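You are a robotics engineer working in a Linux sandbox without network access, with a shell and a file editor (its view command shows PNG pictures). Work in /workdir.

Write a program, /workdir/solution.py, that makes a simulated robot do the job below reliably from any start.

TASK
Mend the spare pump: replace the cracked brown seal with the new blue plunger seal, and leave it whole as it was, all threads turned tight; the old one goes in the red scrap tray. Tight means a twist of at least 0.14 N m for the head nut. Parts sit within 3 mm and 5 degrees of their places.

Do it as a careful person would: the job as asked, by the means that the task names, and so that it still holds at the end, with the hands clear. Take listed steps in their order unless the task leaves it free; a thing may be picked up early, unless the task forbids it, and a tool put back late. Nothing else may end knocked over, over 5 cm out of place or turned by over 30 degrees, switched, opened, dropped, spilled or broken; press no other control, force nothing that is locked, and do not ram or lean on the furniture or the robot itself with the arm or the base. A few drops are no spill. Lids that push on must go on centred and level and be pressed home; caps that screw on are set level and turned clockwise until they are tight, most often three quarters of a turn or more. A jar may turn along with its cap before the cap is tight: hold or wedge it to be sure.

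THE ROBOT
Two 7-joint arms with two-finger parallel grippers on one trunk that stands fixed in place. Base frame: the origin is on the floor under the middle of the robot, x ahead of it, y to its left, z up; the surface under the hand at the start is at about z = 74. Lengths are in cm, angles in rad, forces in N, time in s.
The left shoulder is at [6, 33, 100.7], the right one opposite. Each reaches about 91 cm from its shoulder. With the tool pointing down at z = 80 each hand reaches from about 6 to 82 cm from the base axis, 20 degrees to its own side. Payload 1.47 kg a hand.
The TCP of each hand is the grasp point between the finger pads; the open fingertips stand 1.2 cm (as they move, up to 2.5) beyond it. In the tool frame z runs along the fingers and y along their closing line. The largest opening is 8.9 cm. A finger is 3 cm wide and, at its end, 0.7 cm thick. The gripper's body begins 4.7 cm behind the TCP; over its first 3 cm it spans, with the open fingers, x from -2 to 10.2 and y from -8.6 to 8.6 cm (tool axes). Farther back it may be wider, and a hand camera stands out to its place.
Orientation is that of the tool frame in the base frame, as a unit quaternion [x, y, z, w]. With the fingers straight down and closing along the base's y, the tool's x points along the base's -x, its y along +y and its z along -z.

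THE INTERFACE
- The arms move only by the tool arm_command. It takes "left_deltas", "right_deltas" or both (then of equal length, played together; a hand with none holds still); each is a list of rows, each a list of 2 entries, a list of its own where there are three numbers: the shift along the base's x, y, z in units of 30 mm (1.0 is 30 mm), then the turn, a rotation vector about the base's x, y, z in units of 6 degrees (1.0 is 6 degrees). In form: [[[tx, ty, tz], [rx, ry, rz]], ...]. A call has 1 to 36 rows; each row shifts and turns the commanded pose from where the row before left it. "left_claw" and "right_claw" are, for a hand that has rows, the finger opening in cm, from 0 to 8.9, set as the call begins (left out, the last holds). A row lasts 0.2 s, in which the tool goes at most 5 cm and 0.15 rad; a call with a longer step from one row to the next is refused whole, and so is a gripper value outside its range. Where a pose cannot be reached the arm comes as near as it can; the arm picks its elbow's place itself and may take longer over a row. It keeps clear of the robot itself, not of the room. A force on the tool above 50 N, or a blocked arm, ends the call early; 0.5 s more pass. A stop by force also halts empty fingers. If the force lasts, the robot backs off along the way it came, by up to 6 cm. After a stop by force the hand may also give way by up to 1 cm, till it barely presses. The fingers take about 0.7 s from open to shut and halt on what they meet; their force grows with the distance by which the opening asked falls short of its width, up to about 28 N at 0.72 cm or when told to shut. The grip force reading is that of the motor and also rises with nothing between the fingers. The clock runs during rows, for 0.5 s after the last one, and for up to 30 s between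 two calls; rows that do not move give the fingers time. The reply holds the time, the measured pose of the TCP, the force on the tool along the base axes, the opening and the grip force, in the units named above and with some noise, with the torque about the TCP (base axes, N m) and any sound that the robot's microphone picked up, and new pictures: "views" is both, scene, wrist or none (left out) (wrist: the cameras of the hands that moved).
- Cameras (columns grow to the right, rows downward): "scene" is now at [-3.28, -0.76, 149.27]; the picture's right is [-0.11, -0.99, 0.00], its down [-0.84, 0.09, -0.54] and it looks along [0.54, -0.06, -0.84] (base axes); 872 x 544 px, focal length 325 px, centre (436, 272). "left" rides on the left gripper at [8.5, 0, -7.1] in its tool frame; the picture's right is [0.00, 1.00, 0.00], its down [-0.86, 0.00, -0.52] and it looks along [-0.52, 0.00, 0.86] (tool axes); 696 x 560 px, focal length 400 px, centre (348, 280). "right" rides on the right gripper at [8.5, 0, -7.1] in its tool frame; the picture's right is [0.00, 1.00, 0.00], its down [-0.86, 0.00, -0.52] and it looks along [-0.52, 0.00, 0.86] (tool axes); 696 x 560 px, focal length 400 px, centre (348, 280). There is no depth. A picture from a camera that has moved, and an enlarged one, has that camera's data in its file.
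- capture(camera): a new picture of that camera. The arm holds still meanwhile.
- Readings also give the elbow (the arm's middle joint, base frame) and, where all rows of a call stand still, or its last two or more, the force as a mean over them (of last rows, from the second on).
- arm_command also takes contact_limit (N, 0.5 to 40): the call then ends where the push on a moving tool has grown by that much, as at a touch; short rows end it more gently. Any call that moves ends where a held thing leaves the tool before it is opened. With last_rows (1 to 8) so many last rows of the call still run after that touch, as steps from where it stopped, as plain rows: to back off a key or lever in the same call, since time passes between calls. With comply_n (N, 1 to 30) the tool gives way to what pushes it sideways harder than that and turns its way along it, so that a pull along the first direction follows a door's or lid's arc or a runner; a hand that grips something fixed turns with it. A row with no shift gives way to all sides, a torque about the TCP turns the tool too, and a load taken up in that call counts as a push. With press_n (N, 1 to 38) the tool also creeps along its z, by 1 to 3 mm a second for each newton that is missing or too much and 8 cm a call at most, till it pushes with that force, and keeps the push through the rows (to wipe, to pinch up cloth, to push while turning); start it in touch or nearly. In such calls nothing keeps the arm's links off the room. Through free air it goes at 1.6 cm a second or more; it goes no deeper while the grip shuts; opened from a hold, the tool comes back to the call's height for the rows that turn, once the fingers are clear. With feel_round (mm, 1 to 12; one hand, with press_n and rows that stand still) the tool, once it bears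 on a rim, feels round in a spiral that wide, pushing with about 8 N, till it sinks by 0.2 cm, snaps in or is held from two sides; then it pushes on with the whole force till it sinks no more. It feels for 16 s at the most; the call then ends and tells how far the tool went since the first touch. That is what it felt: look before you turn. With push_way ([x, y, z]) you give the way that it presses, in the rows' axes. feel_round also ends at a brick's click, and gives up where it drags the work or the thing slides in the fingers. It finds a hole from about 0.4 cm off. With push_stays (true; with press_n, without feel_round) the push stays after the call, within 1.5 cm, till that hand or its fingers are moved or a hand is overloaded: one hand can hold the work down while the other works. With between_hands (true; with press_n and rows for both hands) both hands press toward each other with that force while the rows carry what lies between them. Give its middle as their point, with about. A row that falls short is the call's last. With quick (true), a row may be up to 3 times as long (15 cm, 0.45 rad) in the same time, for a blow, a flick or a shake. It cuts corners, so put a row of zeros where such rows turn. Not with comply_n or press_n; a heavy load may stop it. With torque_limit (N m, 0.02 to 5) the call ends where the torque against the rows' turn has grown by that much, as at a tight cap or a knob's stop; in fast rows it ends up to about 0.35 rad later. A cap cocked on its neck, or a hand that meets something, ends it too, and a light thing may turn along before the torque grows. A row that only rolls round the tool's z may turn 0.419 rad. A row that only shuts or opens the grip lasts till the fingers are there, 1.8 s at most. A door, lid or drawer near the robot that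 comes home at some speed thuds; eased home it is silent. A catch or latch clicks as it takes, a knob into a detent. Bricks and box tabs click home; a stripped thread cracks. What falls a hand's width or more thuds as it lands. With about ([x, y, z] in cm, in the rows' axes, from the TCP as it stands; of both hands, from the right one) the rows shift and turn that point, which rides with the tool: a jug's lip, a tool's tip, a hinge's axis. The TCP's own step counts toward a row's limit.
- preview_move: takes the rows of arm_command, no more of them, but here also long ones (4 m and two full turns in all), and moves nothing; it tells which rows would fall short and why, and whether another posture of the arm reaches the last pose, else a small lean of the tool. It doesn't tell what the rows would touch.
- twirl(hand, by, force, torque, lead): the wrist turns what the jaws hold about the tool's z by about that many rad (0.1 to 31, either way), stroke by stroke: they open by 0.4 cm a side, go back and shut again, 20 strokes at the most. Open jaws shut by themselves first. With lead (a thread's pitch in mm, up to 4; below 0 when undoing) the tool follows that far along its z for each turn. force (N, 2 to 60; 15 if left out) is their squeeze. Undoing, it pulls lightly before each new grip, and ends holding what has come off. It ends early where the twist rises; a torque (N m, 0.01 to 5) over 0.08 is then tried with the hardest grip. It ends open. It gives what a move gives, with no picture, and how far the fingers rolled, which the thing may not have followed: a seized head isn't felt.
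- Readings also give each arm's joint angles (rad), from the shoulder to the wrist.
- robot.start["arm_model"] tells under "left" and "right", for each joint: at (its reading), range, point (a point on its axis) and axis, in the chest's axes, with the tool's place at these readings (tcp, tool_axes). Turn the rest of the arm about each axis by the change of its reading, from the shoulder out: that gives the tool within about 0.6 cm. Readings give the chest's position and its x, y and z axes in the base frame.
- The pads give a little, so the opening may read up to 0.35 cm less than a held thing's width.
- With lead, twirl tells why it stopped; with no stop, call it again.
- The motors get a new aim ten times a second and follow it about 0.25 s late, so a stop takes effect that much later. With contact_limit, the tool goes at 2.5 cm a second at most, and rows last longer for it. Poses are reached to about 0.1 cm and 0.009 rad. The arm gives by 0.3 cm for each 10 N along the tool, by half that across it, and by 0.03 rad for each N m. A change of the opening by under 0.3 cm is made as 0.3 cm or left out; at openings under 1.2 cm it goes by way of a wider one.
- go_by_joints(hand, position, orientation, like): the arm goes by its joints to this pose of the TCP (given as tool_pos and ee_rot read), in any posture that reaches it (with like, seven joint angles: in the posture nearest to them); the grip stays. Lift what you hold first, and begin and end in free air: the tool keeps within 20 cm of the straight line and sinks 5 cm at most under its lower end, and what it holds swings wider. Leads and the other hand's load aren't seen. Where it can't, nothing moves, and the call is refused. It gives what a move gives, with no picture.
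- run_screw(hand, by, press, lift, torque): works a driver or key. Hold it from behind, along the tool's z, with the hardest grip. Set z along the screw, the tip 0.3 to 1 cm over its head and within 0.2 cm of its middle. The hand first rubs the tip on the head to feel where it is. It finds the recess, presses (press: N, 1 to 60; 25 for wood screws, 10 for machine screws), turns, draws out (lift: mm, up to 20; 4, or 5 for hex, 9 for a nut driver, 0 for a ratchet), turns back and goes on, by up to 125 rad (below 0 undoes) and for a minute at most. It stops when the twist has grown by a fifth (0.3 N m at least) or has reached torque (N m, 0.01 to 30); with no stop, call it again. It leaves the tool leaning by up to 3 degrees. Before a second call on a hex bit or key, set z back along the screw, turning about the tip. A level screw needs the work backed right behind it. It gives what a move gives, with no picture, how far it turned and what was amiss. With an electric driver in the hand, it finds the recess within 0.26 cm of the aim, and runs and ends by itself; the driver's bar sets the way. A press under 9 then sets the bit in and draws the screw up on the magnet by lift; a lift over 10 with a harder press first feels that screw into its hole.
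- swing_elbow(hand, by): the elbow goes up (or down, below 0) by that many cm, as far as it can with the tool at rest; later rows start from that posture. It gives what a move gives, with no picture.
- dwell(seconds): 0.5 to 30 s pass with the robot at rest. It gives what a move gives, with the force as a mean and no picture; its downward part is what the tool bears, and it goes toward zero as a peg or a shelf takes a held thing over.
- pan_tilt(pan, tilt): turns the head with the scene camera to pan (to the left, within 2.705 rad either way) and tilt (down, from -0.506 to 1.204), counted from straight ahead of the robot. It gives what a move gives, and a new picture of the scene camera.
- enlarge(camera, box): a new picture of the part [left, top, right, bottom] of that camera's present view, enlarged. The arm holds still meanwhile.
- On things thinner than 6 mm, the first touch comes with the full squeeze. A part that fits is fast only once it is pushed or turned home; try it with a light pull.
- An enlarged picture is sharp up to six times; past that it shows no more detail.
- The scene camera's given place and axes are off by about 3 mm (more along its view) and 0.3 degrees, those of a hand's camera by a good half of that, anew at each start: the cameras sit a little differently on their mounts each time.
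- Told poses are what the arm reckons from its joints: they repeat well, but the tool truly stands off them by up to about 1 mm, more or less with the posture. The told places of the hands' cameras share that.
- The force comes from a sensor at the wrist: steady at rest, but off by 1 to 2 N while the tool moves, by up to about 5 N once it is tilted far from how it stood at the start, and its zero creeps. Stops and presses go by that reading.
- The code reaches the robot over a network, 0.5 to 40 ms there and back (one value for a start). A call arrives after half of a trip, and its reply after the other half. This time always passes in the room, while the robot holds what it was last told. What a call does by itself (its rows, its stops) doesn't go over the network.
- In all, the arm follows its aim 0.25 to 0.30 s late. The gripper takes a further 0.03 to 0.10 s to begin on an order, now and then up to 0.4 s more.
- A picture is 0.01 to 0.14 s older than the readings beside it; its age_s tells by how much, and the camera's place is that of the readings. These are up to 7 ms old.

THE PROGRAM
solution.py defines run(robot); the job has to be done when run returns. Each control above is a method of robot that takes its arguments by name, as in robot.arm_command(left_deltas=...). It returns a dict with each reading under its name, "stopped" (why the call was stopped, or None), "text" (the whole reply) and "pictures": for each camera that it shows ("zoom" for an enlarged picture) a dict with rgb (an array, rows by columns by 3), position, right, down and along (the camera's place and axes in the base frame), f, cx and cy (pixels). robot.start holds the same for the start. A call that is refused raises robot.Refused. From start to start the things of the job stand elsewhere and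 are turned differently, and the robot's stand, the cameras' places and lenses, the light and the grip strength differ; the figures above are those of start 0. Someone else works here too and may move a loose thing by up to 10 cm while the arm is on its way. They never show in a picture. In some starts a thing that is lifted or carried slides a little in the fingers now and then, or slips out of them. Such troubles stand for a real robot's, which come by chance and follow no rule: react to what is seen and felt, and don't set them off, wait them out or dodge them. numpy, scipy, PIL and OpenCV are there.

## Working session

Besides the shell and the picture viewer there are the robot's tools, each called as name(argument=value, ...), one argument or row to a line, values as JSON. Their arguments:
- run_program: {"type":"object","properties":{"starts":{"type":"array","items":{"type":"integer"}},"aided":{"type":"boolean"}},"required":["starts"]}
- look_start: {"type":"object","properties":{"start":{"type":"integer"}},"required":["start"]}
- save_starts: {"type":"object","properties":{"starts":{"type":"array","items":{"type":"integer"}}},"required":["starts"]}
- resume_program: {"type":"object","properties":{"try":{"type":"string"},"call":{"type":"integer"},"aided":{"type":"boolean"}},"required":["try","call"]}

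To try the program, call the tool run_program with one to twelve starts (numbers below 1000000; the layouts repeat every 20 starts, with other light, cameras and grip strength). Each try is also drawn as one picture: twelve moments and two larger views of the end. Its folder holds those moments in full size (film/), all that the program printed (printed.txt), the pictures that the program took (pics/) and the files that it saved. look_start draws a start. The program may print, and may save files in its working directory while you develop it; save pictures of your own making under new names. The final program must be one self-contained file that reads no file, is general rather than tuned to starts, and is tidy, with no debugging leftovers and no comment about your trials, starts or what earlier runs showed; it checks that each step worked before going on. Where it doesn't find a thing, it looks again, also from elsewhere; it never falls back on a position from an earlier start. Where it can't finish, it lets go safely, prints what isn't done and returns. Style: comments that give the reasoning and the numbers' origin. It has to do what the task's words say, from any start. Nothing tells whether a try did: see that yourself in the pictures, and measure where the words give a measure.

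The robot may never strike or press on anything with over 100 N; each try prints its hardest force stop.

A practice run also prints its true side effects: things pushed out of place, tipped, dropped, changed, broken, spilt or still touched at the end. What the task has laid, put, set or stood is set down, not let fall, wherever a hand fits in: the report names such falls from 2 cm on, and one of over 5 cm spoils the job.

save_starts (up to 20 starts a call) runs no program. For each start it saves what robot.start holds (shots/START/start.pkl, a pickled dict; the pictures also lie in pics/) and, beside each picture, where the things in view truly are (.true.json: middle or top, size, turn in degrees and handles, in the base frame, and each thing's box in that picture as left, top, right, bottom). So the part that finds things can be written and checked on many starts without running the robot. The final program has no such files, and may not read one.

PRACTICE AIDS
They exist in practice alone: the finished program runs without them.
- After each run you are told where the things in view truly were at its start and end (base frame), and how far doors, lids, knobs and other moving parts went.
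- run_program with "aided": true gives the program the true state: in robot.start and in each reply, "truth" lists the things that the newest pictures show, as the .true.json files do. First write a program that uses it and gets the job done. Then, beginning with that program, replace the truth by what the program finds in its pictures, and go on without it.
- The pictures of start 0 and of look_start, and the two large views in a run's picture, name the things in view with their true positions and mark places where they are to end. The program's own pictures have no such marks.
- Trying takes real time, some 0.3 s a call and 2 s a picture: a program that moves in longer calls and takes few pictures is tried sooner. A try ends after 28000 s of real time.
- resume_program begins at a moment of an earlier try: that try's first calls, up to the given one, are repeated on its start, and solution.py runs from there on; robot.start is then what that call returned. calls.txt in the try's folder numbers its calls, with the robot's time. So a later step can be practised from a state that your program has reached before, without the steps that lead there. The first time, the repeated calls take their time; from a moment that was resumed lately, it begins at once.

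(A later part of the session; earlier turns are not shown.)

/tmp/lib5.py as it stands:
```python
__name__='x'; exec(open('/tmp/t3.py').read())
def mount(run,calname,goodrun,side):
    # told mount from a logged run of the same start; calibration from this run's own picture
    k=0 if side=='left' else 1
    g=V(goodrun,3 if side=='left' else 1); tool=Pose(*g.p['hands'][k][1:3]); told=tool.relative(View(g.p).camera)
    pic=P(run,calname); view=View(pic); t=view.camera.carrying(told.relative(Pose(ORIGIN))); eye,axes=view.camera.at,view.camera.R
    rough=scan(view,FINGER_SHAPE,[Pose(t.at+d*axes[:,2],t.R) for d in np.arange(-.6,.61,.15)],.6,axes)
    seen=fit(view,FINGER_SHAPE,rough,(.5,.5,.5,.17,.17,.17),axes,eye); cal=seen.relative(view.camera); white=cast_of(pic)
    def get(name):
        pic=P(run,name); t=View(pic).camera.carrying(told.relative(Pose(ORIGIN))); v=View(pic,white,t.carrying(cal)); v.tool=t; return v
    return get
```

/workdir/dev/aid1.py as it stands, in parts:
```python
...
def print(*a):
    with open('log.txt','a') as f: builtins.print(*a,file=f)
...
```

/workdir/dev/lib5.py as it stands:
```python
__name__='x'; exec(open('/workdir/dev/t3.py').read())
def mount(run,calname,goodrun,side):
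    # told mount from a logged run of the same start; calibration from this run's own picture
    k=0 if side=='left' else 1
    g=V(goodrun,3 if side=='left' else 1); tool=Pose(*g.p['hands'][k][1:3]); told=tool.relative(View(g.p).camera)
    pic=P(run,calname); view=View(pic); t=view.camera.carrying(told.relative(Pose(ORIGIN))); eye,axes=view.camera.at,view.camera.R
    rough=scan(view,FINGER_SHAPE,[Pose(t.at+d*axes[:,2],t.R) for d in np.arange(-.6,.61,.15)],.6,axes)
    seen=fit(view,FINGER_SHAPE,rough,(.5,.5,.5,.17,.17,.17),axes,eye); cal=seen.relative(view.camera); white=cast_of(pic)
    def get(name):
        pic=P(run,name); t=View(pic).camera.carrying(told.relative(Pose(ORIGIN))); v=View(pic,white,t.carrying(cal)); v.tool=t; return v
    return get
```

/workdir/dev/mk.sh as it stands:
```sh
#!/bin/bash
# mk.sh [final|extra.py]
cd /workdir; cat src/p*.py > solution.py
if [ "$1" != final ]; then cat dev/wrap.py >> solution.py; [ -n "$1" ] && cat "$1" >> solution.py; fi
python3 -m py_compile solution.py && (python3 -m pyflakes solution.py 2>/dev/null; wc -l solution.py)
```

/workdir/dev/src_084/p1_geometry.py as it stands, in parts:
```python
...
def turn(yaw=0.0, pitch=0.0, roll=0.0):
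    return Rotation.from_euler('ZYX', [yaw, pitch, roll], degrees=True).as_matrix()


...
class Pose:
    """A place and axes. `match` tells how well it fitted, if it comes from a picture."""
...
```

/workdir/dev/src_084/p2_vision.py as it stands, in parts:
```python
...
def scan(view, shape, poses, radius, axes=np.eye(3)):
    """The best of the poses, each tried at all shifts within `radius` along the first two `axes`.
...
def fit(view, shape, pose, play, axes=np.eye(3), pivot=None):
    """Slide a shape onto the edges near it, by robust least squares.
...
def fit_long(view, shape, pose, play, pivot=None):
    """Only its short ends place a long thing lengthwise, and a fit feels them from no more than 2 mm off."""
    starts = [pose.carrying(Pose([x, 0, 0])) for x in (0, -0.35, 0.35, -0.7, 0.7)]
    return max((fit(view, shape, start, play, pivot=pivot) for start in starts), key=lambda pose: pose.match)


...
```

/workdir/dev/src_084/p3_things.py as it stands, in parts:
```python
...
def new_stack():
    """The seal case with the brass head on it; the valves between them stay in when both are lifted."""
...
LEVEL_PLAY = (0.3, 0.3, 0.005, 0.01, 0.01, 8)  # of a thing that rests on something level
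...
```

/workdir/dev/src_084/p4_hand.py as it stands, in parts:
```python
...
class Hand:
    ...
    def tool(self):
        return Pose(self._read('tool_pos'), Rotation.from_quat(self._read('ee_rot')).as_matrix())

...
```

```bash
cd /workdir && sed -n '145,152p;174,270p' runs/084_start610/log.txt | cut -c1-170 | sed 's/  */ /g'
```

```text
 951 > tighten 1
 951 > take_wrench R
 960 find_wrench R -> True P[ 47.05 -18.08 74. ] y89.7 t0.0 m0.95 P[ 47.05 -18.08 74.35] y89.2 t0.2 m0.00
 970 . R to [ 47.04 -18.7 84.55] is [ 47.02 -18.7 84.6 ] [89.3 40. 0.1] F [0.7 0. 1.5] tw 0.14 
 971 shut_on R wrench [ 47.07 -18.05 83.78] 1.60 -> None hold P[ 6.1 -0. 8.26] y-180.0 t40.1 m0.00 open 1.60
 974 . R to [ 47.04 -18.7 88.3 ] is [ 47.04 -18.67 88.33] [89.3 40. 0.1] F [0.5 0. 0.3] tw 0.11 
 974 > dock R nut 16.07 60 0 1.60
 981 measure_wrench R v34 -> None hold P[ 6.11 -0. 8.33] y-179.5 t40.0 m0.83 open 1.60
 1017 == step 13 call 340
 1017 > return_wrench
 1017 > dock R stand 89.66 180 0.35 2.40
 1025 measure_wrench R v36 -> None hold P[6.08 0.01 8.39] y-179.4 t39.8 m0.81 open 1.60
 1027 > ease_down R P[ 46.95 -18.16 74.35] y89.9 t0.0 m0.00 2.40 0.05 [ 2.46 13.04 -12.61]
 1028 . R to [ 46.93 -18.86 87.88] is [ 46.89 -18.87 87.85] [90.5 39.8 -0.3] F [0.4 0.2 0.8] tw 0.10 
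 1031 . R to [ 46.92 -18.86 84.45] is [ 46.93 -18.86 87.02] [90.5 39.8 -0.3] F [0.3 0.1 2.1] tw 0.10 TOUCH
 1036 . R to [ 46.9 -18.84 84.38] is [ 46.91 -18.8 86.98] [90.5 39.8 -0.3] F [0.4 0.1 0.8] tw 0.09 TOUCH
 1040 . R to [ 46.93 -18.9 84.44] is [ 46.92 -18.92 87.03] [90.5 39.8 -0.3] F [ 0.1 -0.1 1.9] tw 0.10 TOUCH
 1044 . R to [ 46.96 -18.81 84.46] is [ 46.97 -18.82 87. ] [90.6 39.8 -0.3] F [0.2 0.2 1.4] tw 0.09 TOUCH
 1048 . R to [ 46.86 -18.88 84.46] is [ 46.85 -18.87 87.01] [90.5 39.8 -0.3] F [0.5 0. 2.2] tw 0.12 TOUCH
 1052 . R to [ 47. -18.91 84.39] is [ 47.05 -18.91 87.02] [90.5 39.8 -0.3] F [0.4 0.1 1.7] tw 0.10 TOUCH
 1056 . R to [ 46.9 -18.78 84.45] is [ 46.9 -18.79 87.01] [90.5 39.8 -0.3] F [ 0.1 -0.1 2.1] tw 0.10 TOUCH
 1060 . R to [ 46.89 -18.95 84.48] is [ 46.94 -18.95 87.01] [90.6 39.8 -0.3] F [0. 0. 1.8] tw 0.07 TOUCH
 1064 . R to [ 47.02 -18.83 84.38] is [ 47.07 -18.82 86.99] [90.6 39.8 -0.3] F [0.4 0.1 1.9] tw 0.10 TOUCH
 1068 . R to [ 46.83 -18.82 84.43] is [ 46.85 -18.83 87.02] [90.4 39.8 -0.3] F [0. 0.1 1.7] tw 0.08 TOUCH
 1073 . R to [ 46.97 -18.96 84.38] is [ 47.01 -18.94 86.99] [90.4 39.8 -0.3] F [-0.2 0. 2. ] tw 0.06 TOUCH
 1077 . R to [ 46.96 -18.76 84.44] is [ 46.99 -18.8 86.99] [90.5 39.7 -0.3] F [0. 0.2 1.7] tw 0.07 TOUCH
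 1081 . R to [ 46.83 -18.93 84.47] is [ 46.84 -18.93 87.02] [90.5 39.7 -0.3] F [-0.1 -0.1 1.8] tw 0.05 TOUCH
 1085 . R to [ 47.05 -18.89 84.46] is [ 47.04 -18.86 87.02] [90.5 39.9 -0.3] F [-0.1 -0.2 1.6] tw 0.08 TOUCH
 1089 . R to [ 46.86 -18.75 84.44] is [ 46.86 -18.79 86.99] [90.5 39.9 -0.3] F [-0.2 0.6 1.5] tw 0.06 TOUCH
 1093 . R to [ 46.9 -19. 84.48] is [ 46.94 -18.97 87.02] [90.5 39.9 -0.3] F [-0.1 0. 1.8] tw 0.05 TOUCH
 1097 . R to [ 47.03 -18.78 84.46] is [ 47.06 -18.79 87.01] [90.5 39.9 -0.3] F [0. 0. 1.9] tw 0.08 TOUCH
 1101 . R to [ 46.79 -18.86 84.45] is [ 46.84 -18.84 86.99] [90.5 39.7 -0.3] F [0.1 0.1 1.9] tw 0.05 TOUCH
 1106 . R to [ 47.03 -18.97 84.4 ] is [ 47.04 -19. 87. ] [90.6 39.9 -0.3] F [-0.4 0. 2.3] tw 0.05 TOUCH
 1110 . R to [ 46.92 -18.72 84.45] is [ 46.91 -18.76 86.99] [90.6 39.9 -0.3] F [0. 0.1 1.9] tw 0.04 TOUCH
 1114 . R to [ 46.84 -18.98 84.47] is [ 46.85 -18.94 87. ] [90.6 39.9 -0.3] F [-0.2 -0.1 1.9] tw 0.06 TOUCH
 1118 . R to [ 47.09 -18.83 84.53] is [ 47.1 -18.79 86.99] [90.4 39.8 -0.3] F [0.1 0. 2.3] tw 0.09 TOUCH
 1122 . R to [ 46.8 -18.77 84.47] is [ 46.81 -18.73 87.01] [90.5 39.8 -0.3] F [-0.1 -0.1 2.6] tw 0.07 TOUCH
 1126 . R to [ 46.97 -19.02 84.49] is [ 46.95 -18.98 87. ] [90.4 39.8 -0.2] F [-0.1 0. 1.8] tw 0.06 TOUCH
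 1131 . R to [ 47.02 -18.71 84.49] is [ 47.05 -18.75 87. ] [90.4 39.8 -0.2] F [-0.3 -0.1 2. ] tw 0.06 TOUCH
 1135 . R to [ 46.76 -18.91 84.45] is [ 46.8 -18.9 87. ] [90.6 39.8 -0.3] F [ 0. -0.2 2. ] tw 0.07 TOUCH
 1139 . R to [ 47.1 -18.95 84.48] is [ 47.12 -18.99 87. ] [90.6 39.8 -0.3] F [-0.2 0.2 1.8] tw 0.05 TOUCH
 1143 . R to [ 46.85 -18.7 84.46] is [ 46.82 -18.68 86.99] [90.4 39.9 -0.3] F [-0.1 0.1 2.2] tw 0.04 TOUCH
 1147 . R to [ 46.86 -19.04 84.37] is [ 46.86 -19.01 86.98] [90.4 39.8 -0.2] F [-0.4 -0.1 2.3] tw 0.05 TOUCH
 1152 . R to [ 47.09 -18.77 84.43] is [ 47.11 -18.74 86.98] [90.6 39.8 -0.3] F [-0.3 -0.1 1.7] tw 0.04 TOUCH
 1156 . R to [ 46.75 -18.81 84.45] is [ 46.77 -18.78 86.98] [90.6 39.8 -0.3] F [-0.2 -0.2 2.1] tw 0.03 TOUCH
 1160 . R to [ 47.04 -19.03 84.39] is [ 47.04 -19.01 86.99] [90.4 39.9 -0.2] F [-0.2 -0.2 2. ] tw 0.05 TOUCH
 1164 . R to [ 46.96 -18.67 84.43] is [ 46.93 -18.68 87. ] [90.5 39.8 -0.2] F [-0.4 0.1 2.1] tw 0.03 TOUCH
 1168 . R to [ 46.77 -18.99 84.47] is [ 46.79 -18.99 86.99] [90.5 39.8 -0.2] F [-0.3 -0.1 2.2] tw 0.04 TOUCH
 1172 . R to [ 47.14 -18.87 84.48] is [ 47.15 -18.87 86.99] [90.5 39.8 -0.3] F [-0.5 -0.1 2.4] tw 0.04 TOUCH
 1176 . R to [ 46.79 -18.71 84.44] is [ 46.78 -18.7 86.98] [90.5 39.8 -0.2] F [-0.3 -0.3 2.1] tw 0.03 TOUCH
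 1181 . R to [ 46.93 -19.07 84.45] is [ 46.92 -19.07 87.01] [90.5 39.9 -0.2] F [-0.2 0.1 1.8] tw 0.05 TOUCH
 1185 . R to [ 47.08 -18.71 84.45] is [ 47.1 -18.73 86.98] [90.5 39.8 -0.2] F [-0.2 -0.1 1.7] tw 0.05 TOUCH
 1189 . R to [ 46.71 -18.88 84.39] is [ 46.73 -18.88 87.01] [90.5 39.8 -0.2] F [-0.4 0. 2.2] tw 0.02 TOUCH
 1193 . R to [ 47.11 -19. 84.47] is [ 47.12 -18.97 86.99] [90.5 39.8 -0.2] F [-0.5 -0.1 2.2] tw 0.04 TOUCH
 1197 . R to [ 46.89 -18.64 84.46] is [ 46.93 -18.61 86.99] [90.5 39.9 -0.2] F [-0.5 0.4 1.8] tw 0.03 TOUCH
 1201 . R to [ 46.8 -19.05 84.46] is [ 46.81 -19.05 86.99] [90.5 39.9 -0.2] F [-0.6 0.3 1.9] tw 0.01 TOUCH
 1205 . R to [ 47.16 -18.8 84.47] is [ 47.17 -18.79 87.01] [90.5 39.8 -0.2] F [-0.5 0.3 1.7] tw 0.02 TOUCH
 1209 . R to [ 46.73 -18.76 84.45] is [ 46.77 -18.76 87. ] [90.5 39.8 -0.2] F [-0.6 -0.4 2.2] tw 0.02 TOUCH
 1213 . R to [ 47.01 -19.09 84.48] is [ 47.03 -19.14 86.99] [90.5 39.8 -0.4] F [-0.4 0. 1.8] tw 0.03 TOUCH
 1218 . R to [ 47.02 -18.65 84.46] is [ 47.04 -18.65 86.99] [90.5 39.8 -0.4] F [-0.6 -0.2 1.9] tw 0.00 TOUCH
 1222 . R to [ 46.71 -18.97 84.38] is [ 46.71 -18.96 86.99] [90.5 39.8 -0.4] F [-0.4 -0.1 2.2] tw 0.03 TOUCH
 1226 . R to [ 47.15 -18.93 84.46] is [ 47.17 -18.92 86.96] [90.5 39.8 -0.4] F [-0.8 0.2 1.9] tw -0.01 TOUCH
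 1230 . R to [ 46.8 -18.66 84.38] is [ 46.78 -18.65 86.99] [90.5 39.8 -0.3] F [-0.3 0.1 2.2] tw 0.04 TOUCH
 1234 . R to [ 46.87 -19.09 84.45] is [ 46.89 -19.05 86.97] [90.5 39.8 -0.3] F [-0.4 0.2 2.3] tw 0.03 TOUCH
 1238 . R to [ 47.14 -18.73 84.42] is [ 47.18 -18.73 87. ] [90.5 39.8 -0.3] F [-0.6 0.2 1.6] tw 0.02 TOUCH
 1242 . R to [ 46.69 -18.83 84.45] is [ 46.71 -18.83 86.99] [90.5 39.8 -0.3] F [-0.5 0.1 2.3] tw 0.01 TOUCH
 1247 . R to [ 47.09 -19.05 84.48] is [ 47.1 -19.02 86.97] [90.5 39.8 -0.3] F [-0.4 0. 2.2] tw 0.04 TOUCH
 1251 . R to [ 46.94 -18.61 84.41] is [ 46.89 -18.6 86.97] [90.4 39.8 -0.3] F [-0.7 -0.2 2.2] tw 0.00 TOUCH
 1255 . R to [ 46.76 -19.04 84.38] is [ 46.74 -19.02 87. ] [90.5 39.8 -0.3] F [-0.4 0.2 1.9] tw 0.01 TOUCH
 1259 . R to [ 47.19 -18.86 84.5 ] is [ 47.2 -18.9 86.97] [90.5 39.8 -0.3] F [-0.5 -0.3 2. ] tw 0.02 TOUCH
 1263 . R to [ 46.73 -18.69 84.45] is [ 46.77 -18.73 86.99] [90.5 39.8 -0.3] F [-0.4 -0.1 2.1] tw 0.02 TOUCH
 1267 . R to [ 46.96 -19.13 84.46] is [ 46.95 -19.13 86.98] [90.5 39.8 -0.3] F [-0.8 0. 1.9] tw -0.01 TOUCH
 1272 . R to [ 47.08 -18.64 84.41] is [ 47.08 -18.65 86.98] [90.5 39.8 -0.3] F [-0.5 -0.1 1.9] tw 0.01 TOUCH
 1276 . R to [ 46.67 -18.92 84.38] is [ 46.71 -18.95 86.97] [90.5 39.8 -0.3] F [-0.6 -0.1 2.2] tw 0.01 TOUCH
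 1280 > ease_down R P[ 46.97 -18.04 74.23] y89.9 t0.0 m0.00 2.40 0.05
 1281 . R to [ 46.95 -18.74 87.77] is [ 46.97 -18.7 87.81] [90.5 39.8 -0.3] F [-0.8 0. 0.8] tw -0.01 
 1284 . R to [ 46.96 -18.74 84.29] is [ 46.94 -18.7 86.97] [90.5 39.8 -0.3] F [-0.6 -0.1 1.8] tw 0.01 TOUCH
 1288 . R to [ 46.93 -18.71 84.33] is [ 46.93 -18.7 86.98] [90.5 39.8 -0.3] F [-0.8 0.2 1.8] tw 0.00 TOUCH
 1292 . R to [ 46.95 -18.79 84.32] is [ 46.93 -18.74 86.98] [90.5 39.8 -0.3] F [-0.5 0.1 1.7] tw -0.01 TOUCH
 1296 . R to [ 47. -18.7 84.34] is [ 47.05 -18.7 86.97] [90.5 39.8 -0.3] F [-0.5 -0.1 1.5] tw 0.02 TOUCH
 1300 . R to [ 46.89 -18.76 84.31] is [ 46.84 -18.77 87. ] [90.5 39.9 -0.3] F [-0.5 -0.3 1.4] tw 0.00 TOUCH
 1304 . R to [ 47.02 -18.79 84.36] is [ 47.05 -18.83 86.97] [90.5 39.9 -0.3] F [-0.8 -0.1 1.7] tw -0.02 TOUCH
 1309 . R to [ 46.93 -18.67 84.27] is [ 46.95 -18.68 86.97] [90.5 39.9 -0.3] F [-0.7 0.2 1.9] tw -0.03 TOUCH
 1313 . R to [ 46.91 -18.83 84.27] is [ 46.95 -18.76 86.98] [90.5 39.9 -0.3] F [-1. -0.2 2.1] tw -0.04 TOUCH
 1317 . R to [ 47.04 -18.7 84.29] is [ 47.06 -18.68 86.98] [90.5 39.9 -0.3] F [-0.8 -0.4 1.9] tw -0.02 TOUCH
 1321 . R to [ 46.86 -18.7 84.34] is [ 46.86 -18.67 86.97] [90.5 39.9 -0.3] F [-0.7 0. 1.8] tw -0.01 TOUCH
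 1325 . R to [ 47. -18.85 84.34] is [ 47.03 -18.85 86.98] [90.5 39.9 -0.3] F [-0.9 -0.3 1.6] tw -0.02 TOUCH
 1330 . R to [ 46.99 -18.63 84.38] is [ 47. -18.61 86.96] [90.5 39.9 -0.3] F [-0.5 0. 1.7] tw -0.01 TOUCH
 1334 . R to [ 46.84 -18.8 84.29] is [ 46.85 -18.77 86.99] [90.5 39.9 -0.3] F [-0.8 -0.6 2.1] tw -0.01 TOUCH
 1338 . R to [ 47.07 -18.77 84.29] is [ 47.11 -18.74 86.99] [90.5 39.8 -0.3] F [-0.9 -0.1 1.9] tw -0.02 TOUCH
 1342 . R to [ 46.87 -18.65 84.26] is [ 46.88 -18.67 86.99] [90.5 39.8 -0.3] F [-0.6 -0.2 1.8] tw 0.02 TOUCH
 1346 . R to [ 46.94 -18.88 84.37] is [ 46.98 -18.87 86.97] [90.5 39.8 -0.3] F [-0.7 -0.5 2.2] tw 0.00 TOUCH
 1350 . R to [ 47.07 -18.66 84.38] is [ 47.03 -18.68 86.97] [90.5 39.8 -0.3] F [-0.3 -0.5 2.2] tw 0.02 TOUCH
 1354 . R to [ 46.8 -18.74 84.34] is [ 46.81 -18.75 86.99] [90.5 39.8 -0.3] F [-0.4 -0.3 2.1] tw 0.00 TOUCH
 1358 . R to [ 47.06 -18.85 84.34] is [ 47.1 -18.84 86.97] [90.5 39.8 -0.3] F [-0.8 -0.4 2.4] tw 0.01 TOUCH
 1366 . R to [ 46.94 -18.59 84.27] is [ 46.97 -18.57 84.57] [90.5 39.8 -0.3] F [-0.8 -0.2 2.3] tw 0.00 TOUCH
 1375 find_wrench R -> True P[ 47.02 -18.07 74. ] y89.7 t0.0 m0.95 P[ 47.02 -18.07 74.35] y90.5 t0.6 m0.00
 1381 END cpu 33
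```

```bash
cd /workdir && cat dev/t3.py | head -30; ls runs/077_start603/pics | head -40; grep -n "measure_pump" -A8 runs/078_start603/log.txt | cut -c1-160 | head -14
```

```text
exec(open('/workdir/dev/off2.py').read())
import re
from PIL import Image
def P(run,name):
    d=json.load(open('/workdir/runs/%s/pics/%s.json'%(run,name))); d['rgb']=np.array(Image.open('/workdir/runs/%s/pics/%s.png'%(run,name)).convert('RGB')); return d
if __name__=='__main__':
  white=cast_of(P('077_start603','015_left')); print(white)
  seal=new_seal('b',is_brown)
  for n in ('110','124','139','153','168'):
    v=View(P('077_start603',n+'_zoom'),white); p=scan(v,seal.shape,[Pose([61.5,12.9,81.8])],.5)
    rgb=sample(v.smooth,v.project(p.place(seal.skin))); print(n,p.at,round(p.match,2),np.mean(is_brown(*v.shares(rgb))),np.median(v.shares(rgb),1).round(3))
  R=[]
  for f in sorted(glob.glob('/workdir/runs/0[47][0-9]_start*/log.txt')):
    run=f.split('/')[-2]
    m=re.search(r'seal_on v(\d+) brown \S+ -> P\[\s*(\S+)\s+(\S+)\s+(\S+?)\s*\]',open(f).read())
    if not m or not glob.glob('/workdir/runs/%s/v%03d.pkl'%(run,int(m[1]))): continue
    v=V(run,int(m[1])); p=scan(v,seal.shape,[Pose([float(m[k]) for k in (2,3,4)])],.25)
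    rgb=sample(v.smooth,v.project(p.place(seal.skin))); R.append([p.match,np.mean(is_brown(*v.shares(rgb))),*np.median(v.shares(rgb),1)])
  R=np.array(R); print(len(R)); np.set_printoptions(precision=3); print(np.percentile(R,[0,5,25,50,75,100],axis=0))
000_left.json
000_left.png
000_right.json
000_right.png
000_scene.json
000_scene.png
003_scene.json
003_scene.png
008_right.json
008_right.png
015_left.json
015_left.png
020_left.json
020_left.png
026_zoom.json
026_zoom.png
031_zoom.json
031_zoom.png
034_zoom.json
034_zoom.png
063_zoom.json
063_zoom.png
089_left.json
089_left.png
110_zoom.json
110_zoom.png
116_zoom.json
116_zoom.png
124_zoom.json
124_zoom.png
131_zoom.json
131_zoom.png
139_zoom.json
139_zoom.png
145_zoom.json
145_zoom.png
153_zoom.json
153_zoom.png
159_zoom.json
159_zoom.png
14:   22  > measure_pump
15-   25   . L to [61.7  14.72 93.8 ] is [61.73 14.73 93.87] [89.9 -0.  -0. ] F [0.2 0.1 0.1] tw 0.00 
16-   26   stack_on_pump -> P[61.47 14.94 81.79] y-90.0 t0.0 m0.80 
17-   29   . L to [61.47  9.34 93.  ] is [61.46  9.31 93.02] [60.  0.  0.] F [ 0.   0.  -0.1] tw 0.00 
18-   30   nut_on 1 -> P[61.45  9.36 86.99] y30.0 t0.0 m0.96 
19-   33   . L to [61.47 20.54 93.  ] is [61.5  20.58 93.08] [60.  0.  0.] F [0.2 0.2 0.1] tw 0.00 
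20-   34   nut_on 0 -> P[61.47 20.58 87.  ] y29.9 t0.0 m0.82 
21-   34  == step 2 call 26
22-   34  > remove_nut 0
```

```bash
cd /workdir && cat src/p4_hand.py
```

```text
# --------------------------------------------------------------------------------- the hands

STILL = [[0, 0, 0], [0, 0, 0]]
WIDE = 8.9


def fingertips(opening):
    """How far the fingertips stand beyond the TCP; felt out against the table."""
    return np.interp(opening, (0, 1.3, 2.2, 3.2, 4.2, 6, WIDE), (2.43, 2.52, 2.52, 2.47, 2.39, 2.11, 1.21))


def finger_boxes(opening):
    """Each finger's tip and the link behind it, as opposite corners in the tool's frame."""
    tip, inner = fingertips(opening), opening / 2
    return [((-width, side * inner, tip - near), (width, side * (inner + thick), tip - far))
            for side in (1, -1) for width, thick, near, far in ((1.75, 0.75, 0, 2), (2, 2.8, 2, 4.2))]


@functools.lru_cache
def hand_points(opening):
    """Points all over the hand: fingers and the space that they sweep, knuckles, camera and wrist.

    They lie so close that no stud fits between them.
    """
    span, tip = min(opening / 2 + 4.8, 8.6), fingertips(opening)
    boxes = finger_boxes(opening) + [((-1.75, -opening / 2, tip), (1.75, opening / 2, tip - 4.2)),
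                                     ((-2.1, -span, -8), (2.1, span, tip - 4.2)), ((2, -2.3, -12), (10.2, 2.3, -4.7))]
    return np.concatenate([box_points(*box, 0.7) for box in boxes] + [ring(5.5, z) for z in range(-26, -7, 2)])


class Hand:
    """One arm with its gripper and camera.

    Rows add to the commanded pose, which no reading shows, and each landing scatters about it by
    0.3 mm. So `aim` and `angles` keep that pose by adding up the rows, and only lean on the readings.
    """

    def __init__(self, robot, side):
        self.robot, self.side, self.sign = robot, side, 1 if side == 'left' else -1
        self.shoulder = np.array([6, 33 * self.sign, 100.7])
        self.home = np.array([25.0, 45 * self.sign, 110]), np.array([180.0 - 120 * self.sign, 0, 0])
        self.readings = dict(robot.start)
        self.aim, self.angles = self.tool.at, angles_of(self.tool.R, self._wrist_yaw())
        self.load = self.hold = None  # the held thing, and its pose in the tool's frame
        self.load_width = 0.0
        self.sight = None  # a view with the camera's pose in the tool's frame

    def _read(self, name):
        return np.array(self.readings[f'{self.side}_{name}'], float)

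    @property
    def tool(self):
        return Pose(self._read('tool_pos'), Rotation.from_quat(self._read('ee_rot')).as_matrix())

    @property
    def held(self):
        return self.tool.carrying(self.hold)

    @property
    def force(self):
        return self._read('contact_force')

    @property
    def opening(self):
        return float(self._read('opening'))

    @property
    def turned_over(self):
        """Whether the wrist is bent the wrong way round, as it can be after a strong lean."""
        return self._read('joint angles')[5] < 0

    def note_load(self, thing, hold):
        self.load, self.hold, self.load_width = thing, hold, self.opening

    def twist_about(self, tip):
        """The torque about the vertical through a point of the tool (N m)."""
        return (self._read('wrist_torque') - np.cross(self.tool.R @ tip / 100, self.force))[2]

    def facing(self, at):
        """The yaw that has the last joint in mid-range at a place; it turns 180 either way from there."""
        return 180 + heading(at - self.shoulder)

    def _wrist_yaw(self):
        return self.facing(self.tool.at) + self.sign * math.degrees(self._read('joint angles')[6])

    def _wrist(self, at, angles):
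        """The wrist joint, from the shoulder. This length and those in `slack` are the arm model's."""
        return at - 24.7 * attitude(angles)[:, 2] - self.shoulder

    def slack(self, at, angles=ORIGIN):
        """How much farther the arm could stretch."""
        wrist = self._wrist(at, angles)
        return 64.8 - math.hypot(norm(wrist[:2]) - 7.6, wrist[2])

    def cramped(self, at, angles):
        """Whether the wrist would come so near the shoulder or the chest that the arm folds up."""
        wrist = self._wrist(at, angles)
        return norm(wrist[:2]) < 24 or wrist[0] < 15

    def reaches(self, *places):
        return all(self.slack(at) > 0.7 for at in places)

    def _call(self, control, **arguments):
        try:
            reply = getattr(self.robot, control)(**arguments)
        except self.robot.Refused as refusal:
            raise Trouble(f'the {self.side} arm refused a move ({refusal})') from refusal
        self.readings.update(reply)
        return reply['stopped'] or ''

    def _reckon(self):
        """Take over a reading that is off by more than a landing's scatter, else a sixth of it."""
        miss, askew = self.tool.at - self.aim, angles_of(self.tool.R, self.angles[0]) - self.angles
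        self.aim = self.aim + np.where(abs(miss) > 0.12, miss, miss / 6)
        self.angles = self.angles + np.where(abs(askew) > 0.8, askew, askew / 6)
        return norm(miss), norm(askew)

    def unwind(self):
        """Get into a plain posture, at home if possible: elbow up, every joint far from its ends."""
        at, angles = self.home
        # On that way the tool may swing wide and sink 5 cm, so it starts from well over the leaflet.
        rows = [[[0, 0, 1], [0, 0, 0]]] * round((at[2] - self.tool.at[2]) / 3)
        if rows:
            self._call('arm_command', **{self.side + '_deltas': rows})
            self._reckon()
        inward = (180 - self.facing(at)) * self.sign
        like = np.radians([inward, 0, 0, 115, 0, 75, self.sign * (angles[0] - self.facing(at))])
        for _ in range(4):
            with contextlib.suppress(Trouble):
                self._call('go_by_joints', hand=self.side, position=at.tolist(), like=like.tolist(),
                           orientation=Rotation.from_matrix(attitude(angles)).as_quat().tolist())
                self.aim, self.angles = at, angles
                self._reckon()
                return
            # A wound-up shoulder has no such way. Stretching the arm out either turns it back, or
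            # else opens a way once the elbow is out to the side.
            self.go(self.shoulder + [52, 0, 12], np.array([180.0, 0, 0]))
            if abs(self._read('joint angles')[0]) < math.pi / 2:
                return self.raise_elbow()
            self._call('swing_elbow', hand=self.side, by=-8)
        raise Trouble(f'the {self.side} arm does not unwind')

    def raise_elbow(self):
        self._call('swing_elbow', hand=self.side, by=40)

    def _falls_short(self, rows):
        return 'fall short' in self.robot.preview_move(**{self.side + '_deltas': rows})['text']

    def follow(self, points, angles, pace=3.0, touch=None, tip=ORIGIN):
        """Lead the tool's point `tip` along a path, `pace` cm a row. True if it met `touch` N on the way."""
        track = np.vstack([np.append(self.aim + attitude(self.angles) @ tip, self.angles), np.hstack([points, angles])])
        shift, swing = (norm(np.diff(part, axis=0), axis=1) for part in (track[:, :3], track[:, 3:]))
        # A row may turn 8.6 degrees at most.
        effort = np.cumsum([0, *np.maximum((shift + np.radians(swing) * norm(tip)) / pace, swing / 7.5) + 1e-6])
        marks = np.linspace(0, effort[-1], math.ceil(effort[-1]) + 1)
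        track = np.column_stack([np.interp(marks, effort, column) for column in track.T])
        poses = [Pose(row[:3] - attitude(row[3:]) @ tip, attitude(row[3:])) for row in track]
        rows = [[((b.at - a.at) / 3).tolist(), (Rotation.from_matrix(b.R @ a.R.T).as_rotvec(degrees=True) / 6).tolist()]
                for a, b in zip(poses, poses[1:])]
        for first in range(0, len(rows), 34):  # a call takes 36
            part = rows[first:first + 34]
            # An arm that falls short leaves its line without a stop, so ask first.
            if (shift.sum() > 1.5 or swing.sum() > 4) and self._falls_short(part):
                self.raise_elbow()
                if self._falls_short(part):
                    raise Stuck(f'the {self.side} hand cannot get there')
            options = {'contact_limit': touch} if touch else {}
            wait = [] if touch else [STILL] * 2  # the arm follows its aim 0.3 s late
            stopped = self._call('arm_command', **{self.side + '_deltas': part + wait}, **options)
            last, tool = first + len(part), self.tool
            if stopped:
                last = min(range(first, last + 1),
                           key=lambda k: norm(poses[k].at - tool.at) + norm(poses[k].R - tool.R))
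            self.aim, self.angles = poses[last].at, track[last, 3:]
            miss, askew = self._reckon()
            if self.load and ('left the tool' in stopped or self.opening < self.load_width - self.load.give):
                raise Dropped(f'{self.load.name} slipped out of the fingers')
            if stopped and touch:
                return True
            if stopped:
                raise Trouble(f'the {self.side} hand was held up: {stopped}')
            if miss > 0.8 or askew > 4:
                raise Stuck(f'the {self.side} hand fell short')
        return False

    def go(self, at, angles=None, **options):
        return self.follow([at], [self.angles if angles is None else angles], **options)

    def shift(self, step, **options):
        return self.go(self.aim + step, **options)

    def swivel(self, angle, tip):
        """Turn about the vertical through a point of the tool."""
        self.go(self.aim + attitude(self.angles) @ tip, self.angles + [angle, 0, 0], tip=tip)

    def claw(self, opening):
        self._call('arm_command', **{self.side + '_deltas': [STILL], self.side + '_claw': float(opening)})

    def rest(self):
        self._call('dwell', seconds=0.5)

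    def twirl(self, **options):
        """Spin a nut with the fingers; returns why it stopped."""
        stopped = self._call('twirl', hand=self.side, force=20, **options)
        self.angles = np.array([angles_of(self.tool.R, self._wrist_yaw())[0], *self.angles[1:]])
        self._reckon()
        return stopped

    def calibrate(self):
        """Find how the camera sits on its mount, from where it sees the wide-open fingers.

        Its told place is off by 2 mm or so, more than the parts' fits allow. Needs bare table below.
        """
        self.rest()
        picture = self.robot.capture(camera=self.side)['pictures'][self.side]
        view, tool = View(picture), self.tool
        eye, axes = view.camera.at, view.camera.R
        guesses = [Pose(tool.at + depth * axes[:, 2], tool.R) for depth in np.arange(-0.6, 0.61, 0.15)]
        rough = scan(view, FINGER_SHAPE, guesses, 0.6, axes)
        seen = fit(view, FINGER_SHAPE, rough, (0.5, 0.5, 0.5, 0.17, 0.17, 0.17), axes, eye)  # its told axes are good
        self.sight = View(picture, cast_of(picture), seen.relative(view.camera))
        return seen.match > 0.4

    def look(self, points=None):
        """A view from the hand's camera, with empty fingers blanked out; enlarged on `points`, if given."""
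        self.rest()
        tool = self.tool
        if points is None:
            picture = self.robot.capture(camera=self.side)['pictures'][self.side]
        else:
            box = box_around(self.sight, tool.local(points))
            picture = self.robot.enlarge(camera=self.side, box=box)['pictures']['zoom']
        view = View(picture, self.sight.white, tool.carrying(self.sight.camera))
        if self.load is None:
            for box in finger_boxes(self.opening):
                view.hide(tool.place(box_points(*box, spacing=9)))
        return view


def box_around(view, points):
    """A part of the picture, of its own shape, that holds the points; a third of its width at least."""
    size, pixels = np.array(view.rgb.shape[1::-1]), view.project(points)
    half = size / 2 * np.clip(((np.ptp(pixels, axis=0) + 60) / size).max(), 1 / 3, 1)
    middle = np.clip((pixels.min(0) + pixels.max(0)) / 2, half, size - half)
    return np.concatenate([middle - half, middle + half]).round().astype(int).tolist()
```

```bash
cd /workdir && cat > /tmp/c603.py <<'E'
exec(open('/workdir/dev/lib5.py').read())
get=mount('077_start603','015_left','078_start603','left')
v=get('020_left'); st=new_stack()
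for c in ([61.7,14.72],[61.5,15],[61.2,15.6],[61.9,14.2],[61.5,15.5],[61.3,14.5]):
    g=[Pose([*c,81.8],turn(-90+y)) for y in (-2,-1,0,1,2)]
    r=scan(v,st.shape,g,1.5); a=fit(v,st.shape,r,LEVEL_PLAY); b=fit_long(v,st.shape,r,LEVEL_PLAY)
    print(c,'rough',r.at.round(2),'fit',a.at.round(2),round(a.match,2),'long',b.at.round(2),round(b.match,2))
E
python3 /tmp/c603.py
```

```text
[61.7, 14.72] rough [61.46 14.96 81.8 ] fit [61.5  14.95 81.79] 0.79 long [61.5  14.95 81.79] 0.79
[61.5, 15] rough [61.5  14.94 81.8 ] fit [61.5  14.95 81.79] 0.79 long [61.5  14.95 81.79] 0.79
[61.2, 15.6] rough [61.51 14.98 81.8 ] fit [61.5  14.95 81.79] 0.79 long [61.5  14.95 81.79] 0.79
[61.9, 14.2] rough [61.48 14.98 81.8 ] fit [61.5  14.95 81.79] 0.79 long [61.5  14.95 81.79] 0.79
[61.5, 15.5] rough [61.5  14.94 81.8 ] fit [61.5  14.95 81.79] 0.79 long [61.5  14.95 81.79] 0.79
[61.3, 14.5] rough [61.48 14.98 81.8 ] fit [61.5  14.95 81.79] 0.79 long [61.5  14.95 81.79] 0.79
```

```bash
cd /workdir && cat > /tmp/c603.py <<'E'
exec(open('/workdir/dev/lib5.py').read())
get=mount('077_start603','015_left','078_start603','left')
v=get('020_left'); st=new_stack()
print('tool',v.tool.at, v.tool.yaw)
rng=np.random.default_rng(0); A=[];B=[]
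for k in range(60):
    c=v.tool.at[:2]+rng.normal(0,.25,2); y0=rng.normal(0,1.2)
    g=[Pose([*c,81.8],turn(-90+y+y0)) for y in (-2,-1,0,1,2)]
    r=scan(v,st.shape,g,1.5); a=fit(v,st.shape,r,LEVEL_PLAY); b=fit_long(v,st.shape,r,LEVEL_PLAY)
    A.append(a.at[1]);B.append(b.at[1])
print(np.sort(A).round(2)); print(np.sort(B).round(2))
E
python3 /tmp/c603.py
```

```text
tool [61.75 14.74 93.82] -89.85661758422404
[14.95 14.95 14.95 14.95 14.95 14.95 14.95 14.95 14.95 14.95 14.95 14.95 14.95 14.95 14.95 14.95 14.95 14.95 14.95 14.95 14.95 14.95 14.95 14.95 14.95 14.95 14.95 14.95
 14.95 14.95 14.95 14.95 14.95 14.95 14.95 14.95 14.95 14.95 14.95 14.95 14.95 14.95 14.95 14.95 14.95 14.95 14.95 14.95 14.95 14.95 14.95 14.95 14.95 14.95 14.95 14.95
 14.95 14.95 14.95 14.95]
[14.95 14.95 14.95 14.95 14.95 14.95 14.95 14.95 14.95 14.95 14.95 14.95 14.95 14.95 14.95 14.95 14.95 14.95 14.95 14.95 14.95 14.95 14.95 14.95 14.95 14.95 14.95 14.95
 14.95 14.95 14.95 14.95 14.95 14.95 14.95 14.95 14.95 14.95 14.95 14.95 14.95 14.95 14.95 14.95 14.95 14.95 14.95 14.95 14.95 14.95 14.95 14.95 14.95 14.95 14.95 14.95
 14.95 14.95 14.95 14.95]
```

```bash
cd /workdir && cat > /tmp/c603.py <<'E'
exec(open('/workdir/dev/lib5.py').read())
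get=mount('077_start603','015_left','078_start603','left')
for n in ('020_left','026_zoom','031_zoom','034_zoom','063_zoom','089_left','110_zoom','116_zoom'):
    v=get(n); print(n,v.tool.at.round(2),round(v.tool.yaw,1))
v=get('020_left'); st=new_stack()
for y in np.arange(14.2,15.8,.1):
    r=Pose([61.5,y,81.8],turn(-90)); a=fit(v,st.shape,r,LEVEL_PLAY); b=fit_long(v,st.shape,r,LEVEL_PLAY)
    print(round(y,1),round(scan(v,st.shape,[r],0.01).match,3),a.at.round(2),round(a.match,2),b.at.round(2),round(b.match,2))
E
python3 /tmp/c603.py; sed -n 60,167p src/p2_vision.py
```

```text
020_left [61.75 14.74 93.82] -89.9
026_zoom [61.48  8.93 93.05] -119.9
031_zoom [61.51 20.13 93.04] -119.9
034_zoom [61.48 20.56 93.02] -120.0
063_zoom [61.39  9.23 92.98] -119.9
089_left [61.39 14.5  93.8 ] -90.1
110_zoom [61.46 12.41 90.81] -120.0
116_zoom [61.49 16.62 90.79] -119.9
14.2 0.486 [61.5  14.2  81.79] 0.68 [61.5  14.95 81.79] 0.79
14.3 0.515 [61.5  14.29 81.79] 0.7 [61.5  14.95 81.79] 0.79
14.4 0.51 [61.5  14.36 81.79] 0.7 [61.5  15.01 81.79] 0.8
14.5 0.521 [61.5  14.56 81.79] 0.71 [61.5  14.95 81.79] 0.79
14.6 0.539 [61.5  14.64 81.79] 0.73 [61.5  14.95 81.79] 0.79
14.7 0.559 [61.5  14.64 81.79] 0.73 [61.5  14.95 81.79] 0.79
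14.8 0.578 [61.5  14.79 81.79] 0.76 [61.5  15.05 81.79] 0.76
14.9 0.578 [61.5  14.95 81.79] 0.79 [61.5  14.95 81.79] 0.79
15.0 0.598 [61.5  14.95 81.79] 0.79 [61.5  14.95 81.79] 0.79
15.1 0.57 [61.5  15.01 81.79] 0.8 [61.5  15.01 81.79] 0.8
15.2 0.534 [61.5  15.18 81.79] 0.73 [61.5  14.95 81.79] 0.79
15.3 0.544 [61.5  15.33 81.79] 0.74 [61.5  14.95 81.79] 0.79
15.4 0.526 [61.5  15.33 81.79] 0.74 [61.5  14.95 81.79] 0.79
15.5 0.522 [61.5  15.47 81.79] 0.69 [61.5  15.05 81.79] 0.76
15.6 0.503 [61.5  15.59 81.79] 0.67 [61.5  14.95 81.79] 0.79
15.7 0.489 [61.5  15.65 81.79] 0.68 [61.5  14.95 81.79] 0.79
15.8 0.457 [61.5  15.65 81.79] 0.67 [61.5  15.01 81.79] 0.8
    return cv2.remap(image, grid, None, cv2.INTER_LINEAR).reshape(pixels.shape[:-1] + image.shape[2:])


def cast_of(picture):
    """The colour of the grey table, which fills most of the picture's middle."""
    rgb = np.asarray(picture['rgb'], float)
    rows, columns = rgb.shape[:2]
    middle = rgb[rows // 5:rows * 3 // 5, columns // 4:columns * 3 // 4].reshape(-1, 3)
    white = np.median(middle[middle.sum(1) >= np.median(middle.sum(1))], axis=0)
    return white / white.mean()


def scan(view, shape, poses, radius, axes=np.eye(3)):
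    """The best of the poses, each tried at all shifts within `radius` along the first two `axes`.

    Its `match` is near 1 where the picture has edges all along the outline, near 0 by chance.
    """
    best = Pose(poses[0].at, poses[0].R)
    for pose in poses:
        points, _, normals = view.outline(shape, pose)
        if len(points) < 12:
            continue
        keep = slice(None, None, 1 + len(points) // 150)
        points, (nx, ny) = points[keep], normals[keep].T
        pitch = 1.5 * np.median(view.camera.local(points)[:, 2]) / view.f
        line = np.arange(-int(radius / pitch), int(radius / pitch) + 1) * pitch
        shifts = np.stack(np.meshgrid(line, line), -1).reshape(-1, 2) @ axes.T[:2]
        xx, xy, yy = np.moveaxis(sample(view.slopes, view.project(points + shifts[:, None])), -1, 0)
        across = np.sqrt((xx * nx * nx + 2 * xy * nx * ny + yy * ny * ny).clip(0))
        along = np.sqrt((xx + yy - across ** 2).clip(0))
        score = ((across - along) / (across + along + 0.02)).mean(1)
        if score.max() > best.match:
            best = Pose(pose.at + shifts[score.argmax()], pose.R, score.max())
    return best


def nearest_edges(view, pixels, normals, reach):
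    """For each point, how far along its normal the best edge lies (px), and its contrast (0: none)."""
    steps = np.arange(-reach - 1.5, reach + 1.6, 0.5)
    line = pixels[:, None] + steps[:, None] * normals[:, None]
    tangent = normals[:, None, ::-1] * [1, -1]
    colours = sum(sample(view.smooth, line + k * tangent) for k in (-1, 0, 1)) / 3
    slope = norm(colours[:, 4:] - colours[:, :-4], axis=-1)
    contrast = (slope / (norm(colours[:, 4:] + colours[:, :-4], axis=-1) / 2 + 40))[:, 1:-1]
    before, peak, after = slope[:, :-2], slope[:, 1:-1], slope[:, 2:]
    offsets = steps[3:-3] + 0.25 * (before - after) / np.minimum(before - 2 * peak + after, -1e-6)
    merit = np.sqrt(contrast) * np.exp(-0.5 * (steps[3:-3] / (0.7 * reach)) ** 2)
    merit *= (peak >= before) & (peak > after) & (contrast > 0.035)
    best = np.arange(len(pixels)), merit.argmax(1)
    return offsets[best], contrast[best] * (merit[best] > 0)


def fit(view, shape, pose, play, axes=np.eye(3), pivot=None):
    """Slide a shape onto the edges near it, by robust least squares.

    `play` is how far it may plausibly shift along and turn about the three `axes`. The result's
    `match` is the share of its edge points that have an edge within a pixel.
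    """
    pose, moved = Pose(pose.at, pose.R), np.zeros(6)
    scale = np.concatenate([play[:3], np.radians(play[3:])])
    for reach in (6, 4, 3, 2, 2, 1.5, 1.5):
        points, pixels, normals = view.outline(shape, pose)
        if len(points) < 12:
            return Pose(pose.at, pose.R)
        centre = pose.at if pivot is None else pivot
        gaps, contrast = nearest_edges(view, pixels, normals, reach)
        motions = list(axes.T) + [np.cross(axis, points - centre) for axis in axes.T]
        rates = np.array([((view.project(points + 1e-4 * m) - pixels) * normals).sum(1) / 1e-4 for m in motions])
        rates, gaps, step = rates.T * scale, gaps * (contrast > 0), np.zeros(6)
        for _ in range(4):
            weight = 4 * np.minimum(1, contrast / 0.2) / (1 + ((gaps - rates @ step) / (0.25 * reach)) ** 2) ** 2
            step = np.linalg.solve((rates.T * weight) @ rates + np.eye(6), (rates.T * weight) @ gaps - moved)
        moved += step
        swing = Rotation.from_rotvec(axes @ (step * scale)[3:]).as_matrix()
        pose = Pose(centre + swing @ (pose.at - centre) + axes @ (step * scale)[:3], swing @ pose.R,
                    np.mean((contrast > 0) & (abs(gaps - rates @ step) < 1)))
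    return pose


def fit_long(view, shape, pose, play, pivot=None):
    """Only its short ends place a long thing lengthwise, and a fit feels them from no more than 2 mm off."""
    starts = [pose.carrying(Pose([x, 0, 0])) for x in (0, -0.35, 0.35, -0.7, 0.7)]
    return max((fit(view, shape, start, play, pivot=pivot) for start in starts), key=lambda pose: pose.match)


def patches(view, colour):
    """Middle and size (px) of each patch of a colour."""
    mask = (colour(*view.shares(view.smooth)) & (view.clear > 0)).astype(np.uint8)
    _, _, boxes, middles = cv2.connectedComponentsWithStats(cv2.morphologyEx(mask, cv2.MORPH_CLOSE, np.ones((3, 3))))
    return [(middle, max(box[2:4])) for box, middle in zip(boxes[1:], middles[1:]) if box[4] > 5]


def specks(view, size):
    """Places where edges of all directions crowd within `size` px, as they do on a small part."""
    xx, xy, yy = np.moveaxis(cv2.GaussianBlur(view.slopes, (0, 0), size / 3), -1, 0)
    weaker = ((xx + yy) / 2 - np.hypot((xx - yy) / 2, xy)) * view.clear
    peaks = (weaker >= cv2.dilate(weaker, np.ones((int(size) | 1,) * 2))) & (weaker * size > 1e-3)
    return [(np.array([column, row], float), size) for row, column in np.argwhere(peaks)]


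def clutter(view, outline, middle, radius):
    """The share of two circles round a part that has edges half as strong as those on its outline."""
    circles = np.vstack([ring(k * radius, 0, sides=72)[:, :2] for k in (1, 1.25)])
    around = view.project(middle) + circles / view.pixel_size(middle)
    own, others = (sample(view.slopes, pixels)[:, [0, 2]].sum(1) for pixels in (outline, around))
    return np.mean(others > np.mean(own) / 4)
```

```bash
cd /workdir && dev/mk.sh final && python3 dev/unused.py; awk 'length>120' solution.py | wc -l; grep -nEi 'open\(|pickle|truth|start [0-9]|trial|earlier run|debug|todo|/workdir|practice|import ' solution.py; sed -n 1,172p solution.py
```

```text
1850 solution.py
unused arg is_blue g
unused arg is_red b
unused arg is_brass r
unused arg is_steel g
unused arg doubt view
unused arg doubt pose
long []
blank3 []
0
8:import collections
9:import contextlib
10:import functools
11:import itertools
12:import math
14:import cv2
15:import numpy as np
16:from numpy.linalg import norm
17:from scipy.spatial import ConvexHull
18:from scipy.spatial.transform import Rotation
"""Mend the spare pump: swap the cracked brown plunger seal for the new blue one.

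The fingers spin the two head nuts off, lift head and seal case away in one piece, change the
seal, and put all back; the tee wrench then pulls the nuts tight. Things are found by fitting
models of their outlines to the pictures, and each is looked at again just before it is taken
and, in the fingers, just before it is fitted. Lengths are in cm, angles in degrees, forces in N.
"""
import collections
import contextlib
import functools
import itertools
import math

import cv2
import numpy as np
from numpy.linalg import norm
from scipy.spatial import ConvexHull
from scipy.spatial.transform import Rotation

TABLE = 74.0
ORIGIN, UP = np.zeros(3), np.array([0.0, 0.0, 1.0])


class Trouble(Exception):
    """A step went wrong."""


class Dropped(Trouble):
    """The held thing has left the fingers."""


class Stuck(Trouble):
    """An arm cannot make a move from the posture that it is in."""


# ---------------------------------------------------------------------------------- geometry

def wrap(angle, period=360.0):
    return (angle + period / 2) % period - period / 2


def heading(way):
    return math.degrees(math.atan2(way[1], way[0]))


def turn(yaw=0.0, pitch=0.0, roll=0.0):
    return Rotation.from_euler('ZYX', [yaw, pitch, roll], degrees=True).as_matrix()


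def attitude(angles):
    """Tool axes for (yaw, lean, roll).

    All zero is fingers down with the camera toward the robot. The lean is about the closing line;
    a positive one brings the camera under the hand.
    """
    return turn(angles[0], -angles[1], angles[2]) * [-1, 1, -1]


def angles_of(R, near):
    """The reverse of `attitude`, with the yaw within half a turn of `near`."""
    yaw, pitch, roll = Rotation.from_matrix(R * [-1, 1, -1]).as_euler('ZYX', degrees=True)
    return np.array([near + wrap(yaw - near), -pitch, roll])


class Pose:
    """A place and axes. `match` tells how well it fitted, if it comes from a picture."""

    def __init__(self, at, R=np.eye(3), match=0.0):
        self.at, self.R, self.match = np.array(at, float), R, match

    @property
    def yaw(self):
        return heading(self.R[:, 0])

    @property
    def tilt(self):
        return math.degrees(math.acos(min(1.0, abs(self.R[2, 2]))))

    def place(self, points):
        return np.asarray(points, float) @ self.R.T + self.at

    def local(self, points):
        return (np.asarray(points, float) - self.at) @ self.R

    def carrying(self, inner):
        """Where a pose given in this one's frame is."""
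        return Pose(self.place(inner.at), self.R @ inner.R, inner.match)

    def pitched(self, angle, pivot):
        """Turned about its own y axis, through a point given in its own frame."""
        return self.carrying(Pose(pivot, turn(0, angle))).carrying(Pose(-pivot))

    def relative(self, outer):
        """A pose, given in this one's frame."""
        return Pose(self.local(outer.at), self.R.T @ outer.R, outer.match)


def ring(radius, z, at=(0, 0), sides=32):
    """Corners of a level regular polygon; a hexagon has its flats toward x."""
    a = np.radians(30 + np.arange(sides) * 360 / sides)
    return np.column_stack([at[0] + radius * np.cos(a), at[1] + radius * np.sin(a), np.full(sides, z)])


def oblong(length, width, corner, z, at=(0, 0)):
    """Outline of a level rectangle with rounded corners."""
    a = np.radians([quarter * 90 + k * 22.5 for quarter in range(4) for k in range(5)])
    signs = np.repeat([[1, 1], [-1, 1], [-1, -1], [1, -1]], 5, 0)
    flat = signs * [length / 2 - corner, width / 2 - corner] + corner * np.column_stack([np.cos(a), np.sin(a)])
    return np.column_stack([flat + at, np.full(20, z)])


class Solid:
    """The convex hull of some outlines. It shows its silhouette, and those `rims` that face the eye."""

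    def __init__(self, *outlines, rims=()):
        self.corners, self.rims = np.concatenate(outlines), rims
        self.faces = np.unique(ConvexHull(self.corners).equations.round(6), axis=0)

    def segments(self, eye):
        rays = self.corners - eye
        sight = rays.mean(0)
        flat = rays @ np.linalg.svd(sight[None])[2][1:].T / np.maximum(rays @ sight, 1e-3)[:, None]
        middle = self.corners[:, 2].mean()
        loops = [self.corners[ConvexHull(flat).vertices]]
        loops += [rim for rim in self.rims if (eye[2] - rim[0, 2]) * (rim[0, 2] - middle) > 0]
        return np.concatenate([np.stack([loop, np.roll(loop, -1, 0)], 1) for loop in loops])

    def blocks(self, points, eye):
        """Whether the sight line from each point to the eye passes through the solid."""
        outside = points @ self.faces[:, :3].T + self.faces[:, 3]
        rate = (eye - points) @ self.faces[:, :3].T
        cross = -outside / np.where(abs(rate) < 1e-9, 1e-9, rate)
        return np.where(rate > -1e-9, cross, 1).min(1) - np.where(rate > -1e-9, 0, cross).max(1).clip(0) > 1e-3


class Faceted(Solid):
    """A prism round the z axis that also shows the edges between the sides that face the eye."""

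    def segments(self, eye):
        low, high = np.split(self.corners, 2)
        sides = (low + np.roll(low, -1, 0))[:, :2] / 2
        facing = ((eye[:2] - sides) * sides).sum(1) > 0
        return np.concatenate([super().segments(eye), np.stack([low, high], 1)[facing & np.roll(facing, 1)]])


def prism(outline, foot, top, holes=(), kind=Solid):
    """An upright solid on an outline, with the outlines of the holes through it."""
    low, high = ([loop + [0, 0, z] for loop in (outline, *holes)] for z in (foot, top))
    return kind(low[0], high[0], rims=low + high)


def edge_points(shape, eye, spacing):
    """Points on the edges of a shape (a list of solids) that the eye sees, and the edges' directions."""
    points, ways = [], []
    for part in shape:
        segments = part.segments(eye)
        span = segments[:, 1] - segments[:, 0]
        length = norm(span, axis=1)
        ends = np.cumsum(length)
        along = np.arange(spacing / 2, ends[-1], spacing)
        k = np.searchsorted(ends, along)
        way = span[k] / length[k, None]
        point = segments[k, 1] - way * (ends[k] - along)[:, None]
        seen = np.ones(len(point), bool)
        for other in shape:
            if other is not part:
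                seen &= ~other.blocks(point, eye)
        points.append(point[seen])
        ways.append(way[seen])
    return np.concatenate(points), np.concatenate(ways)
```

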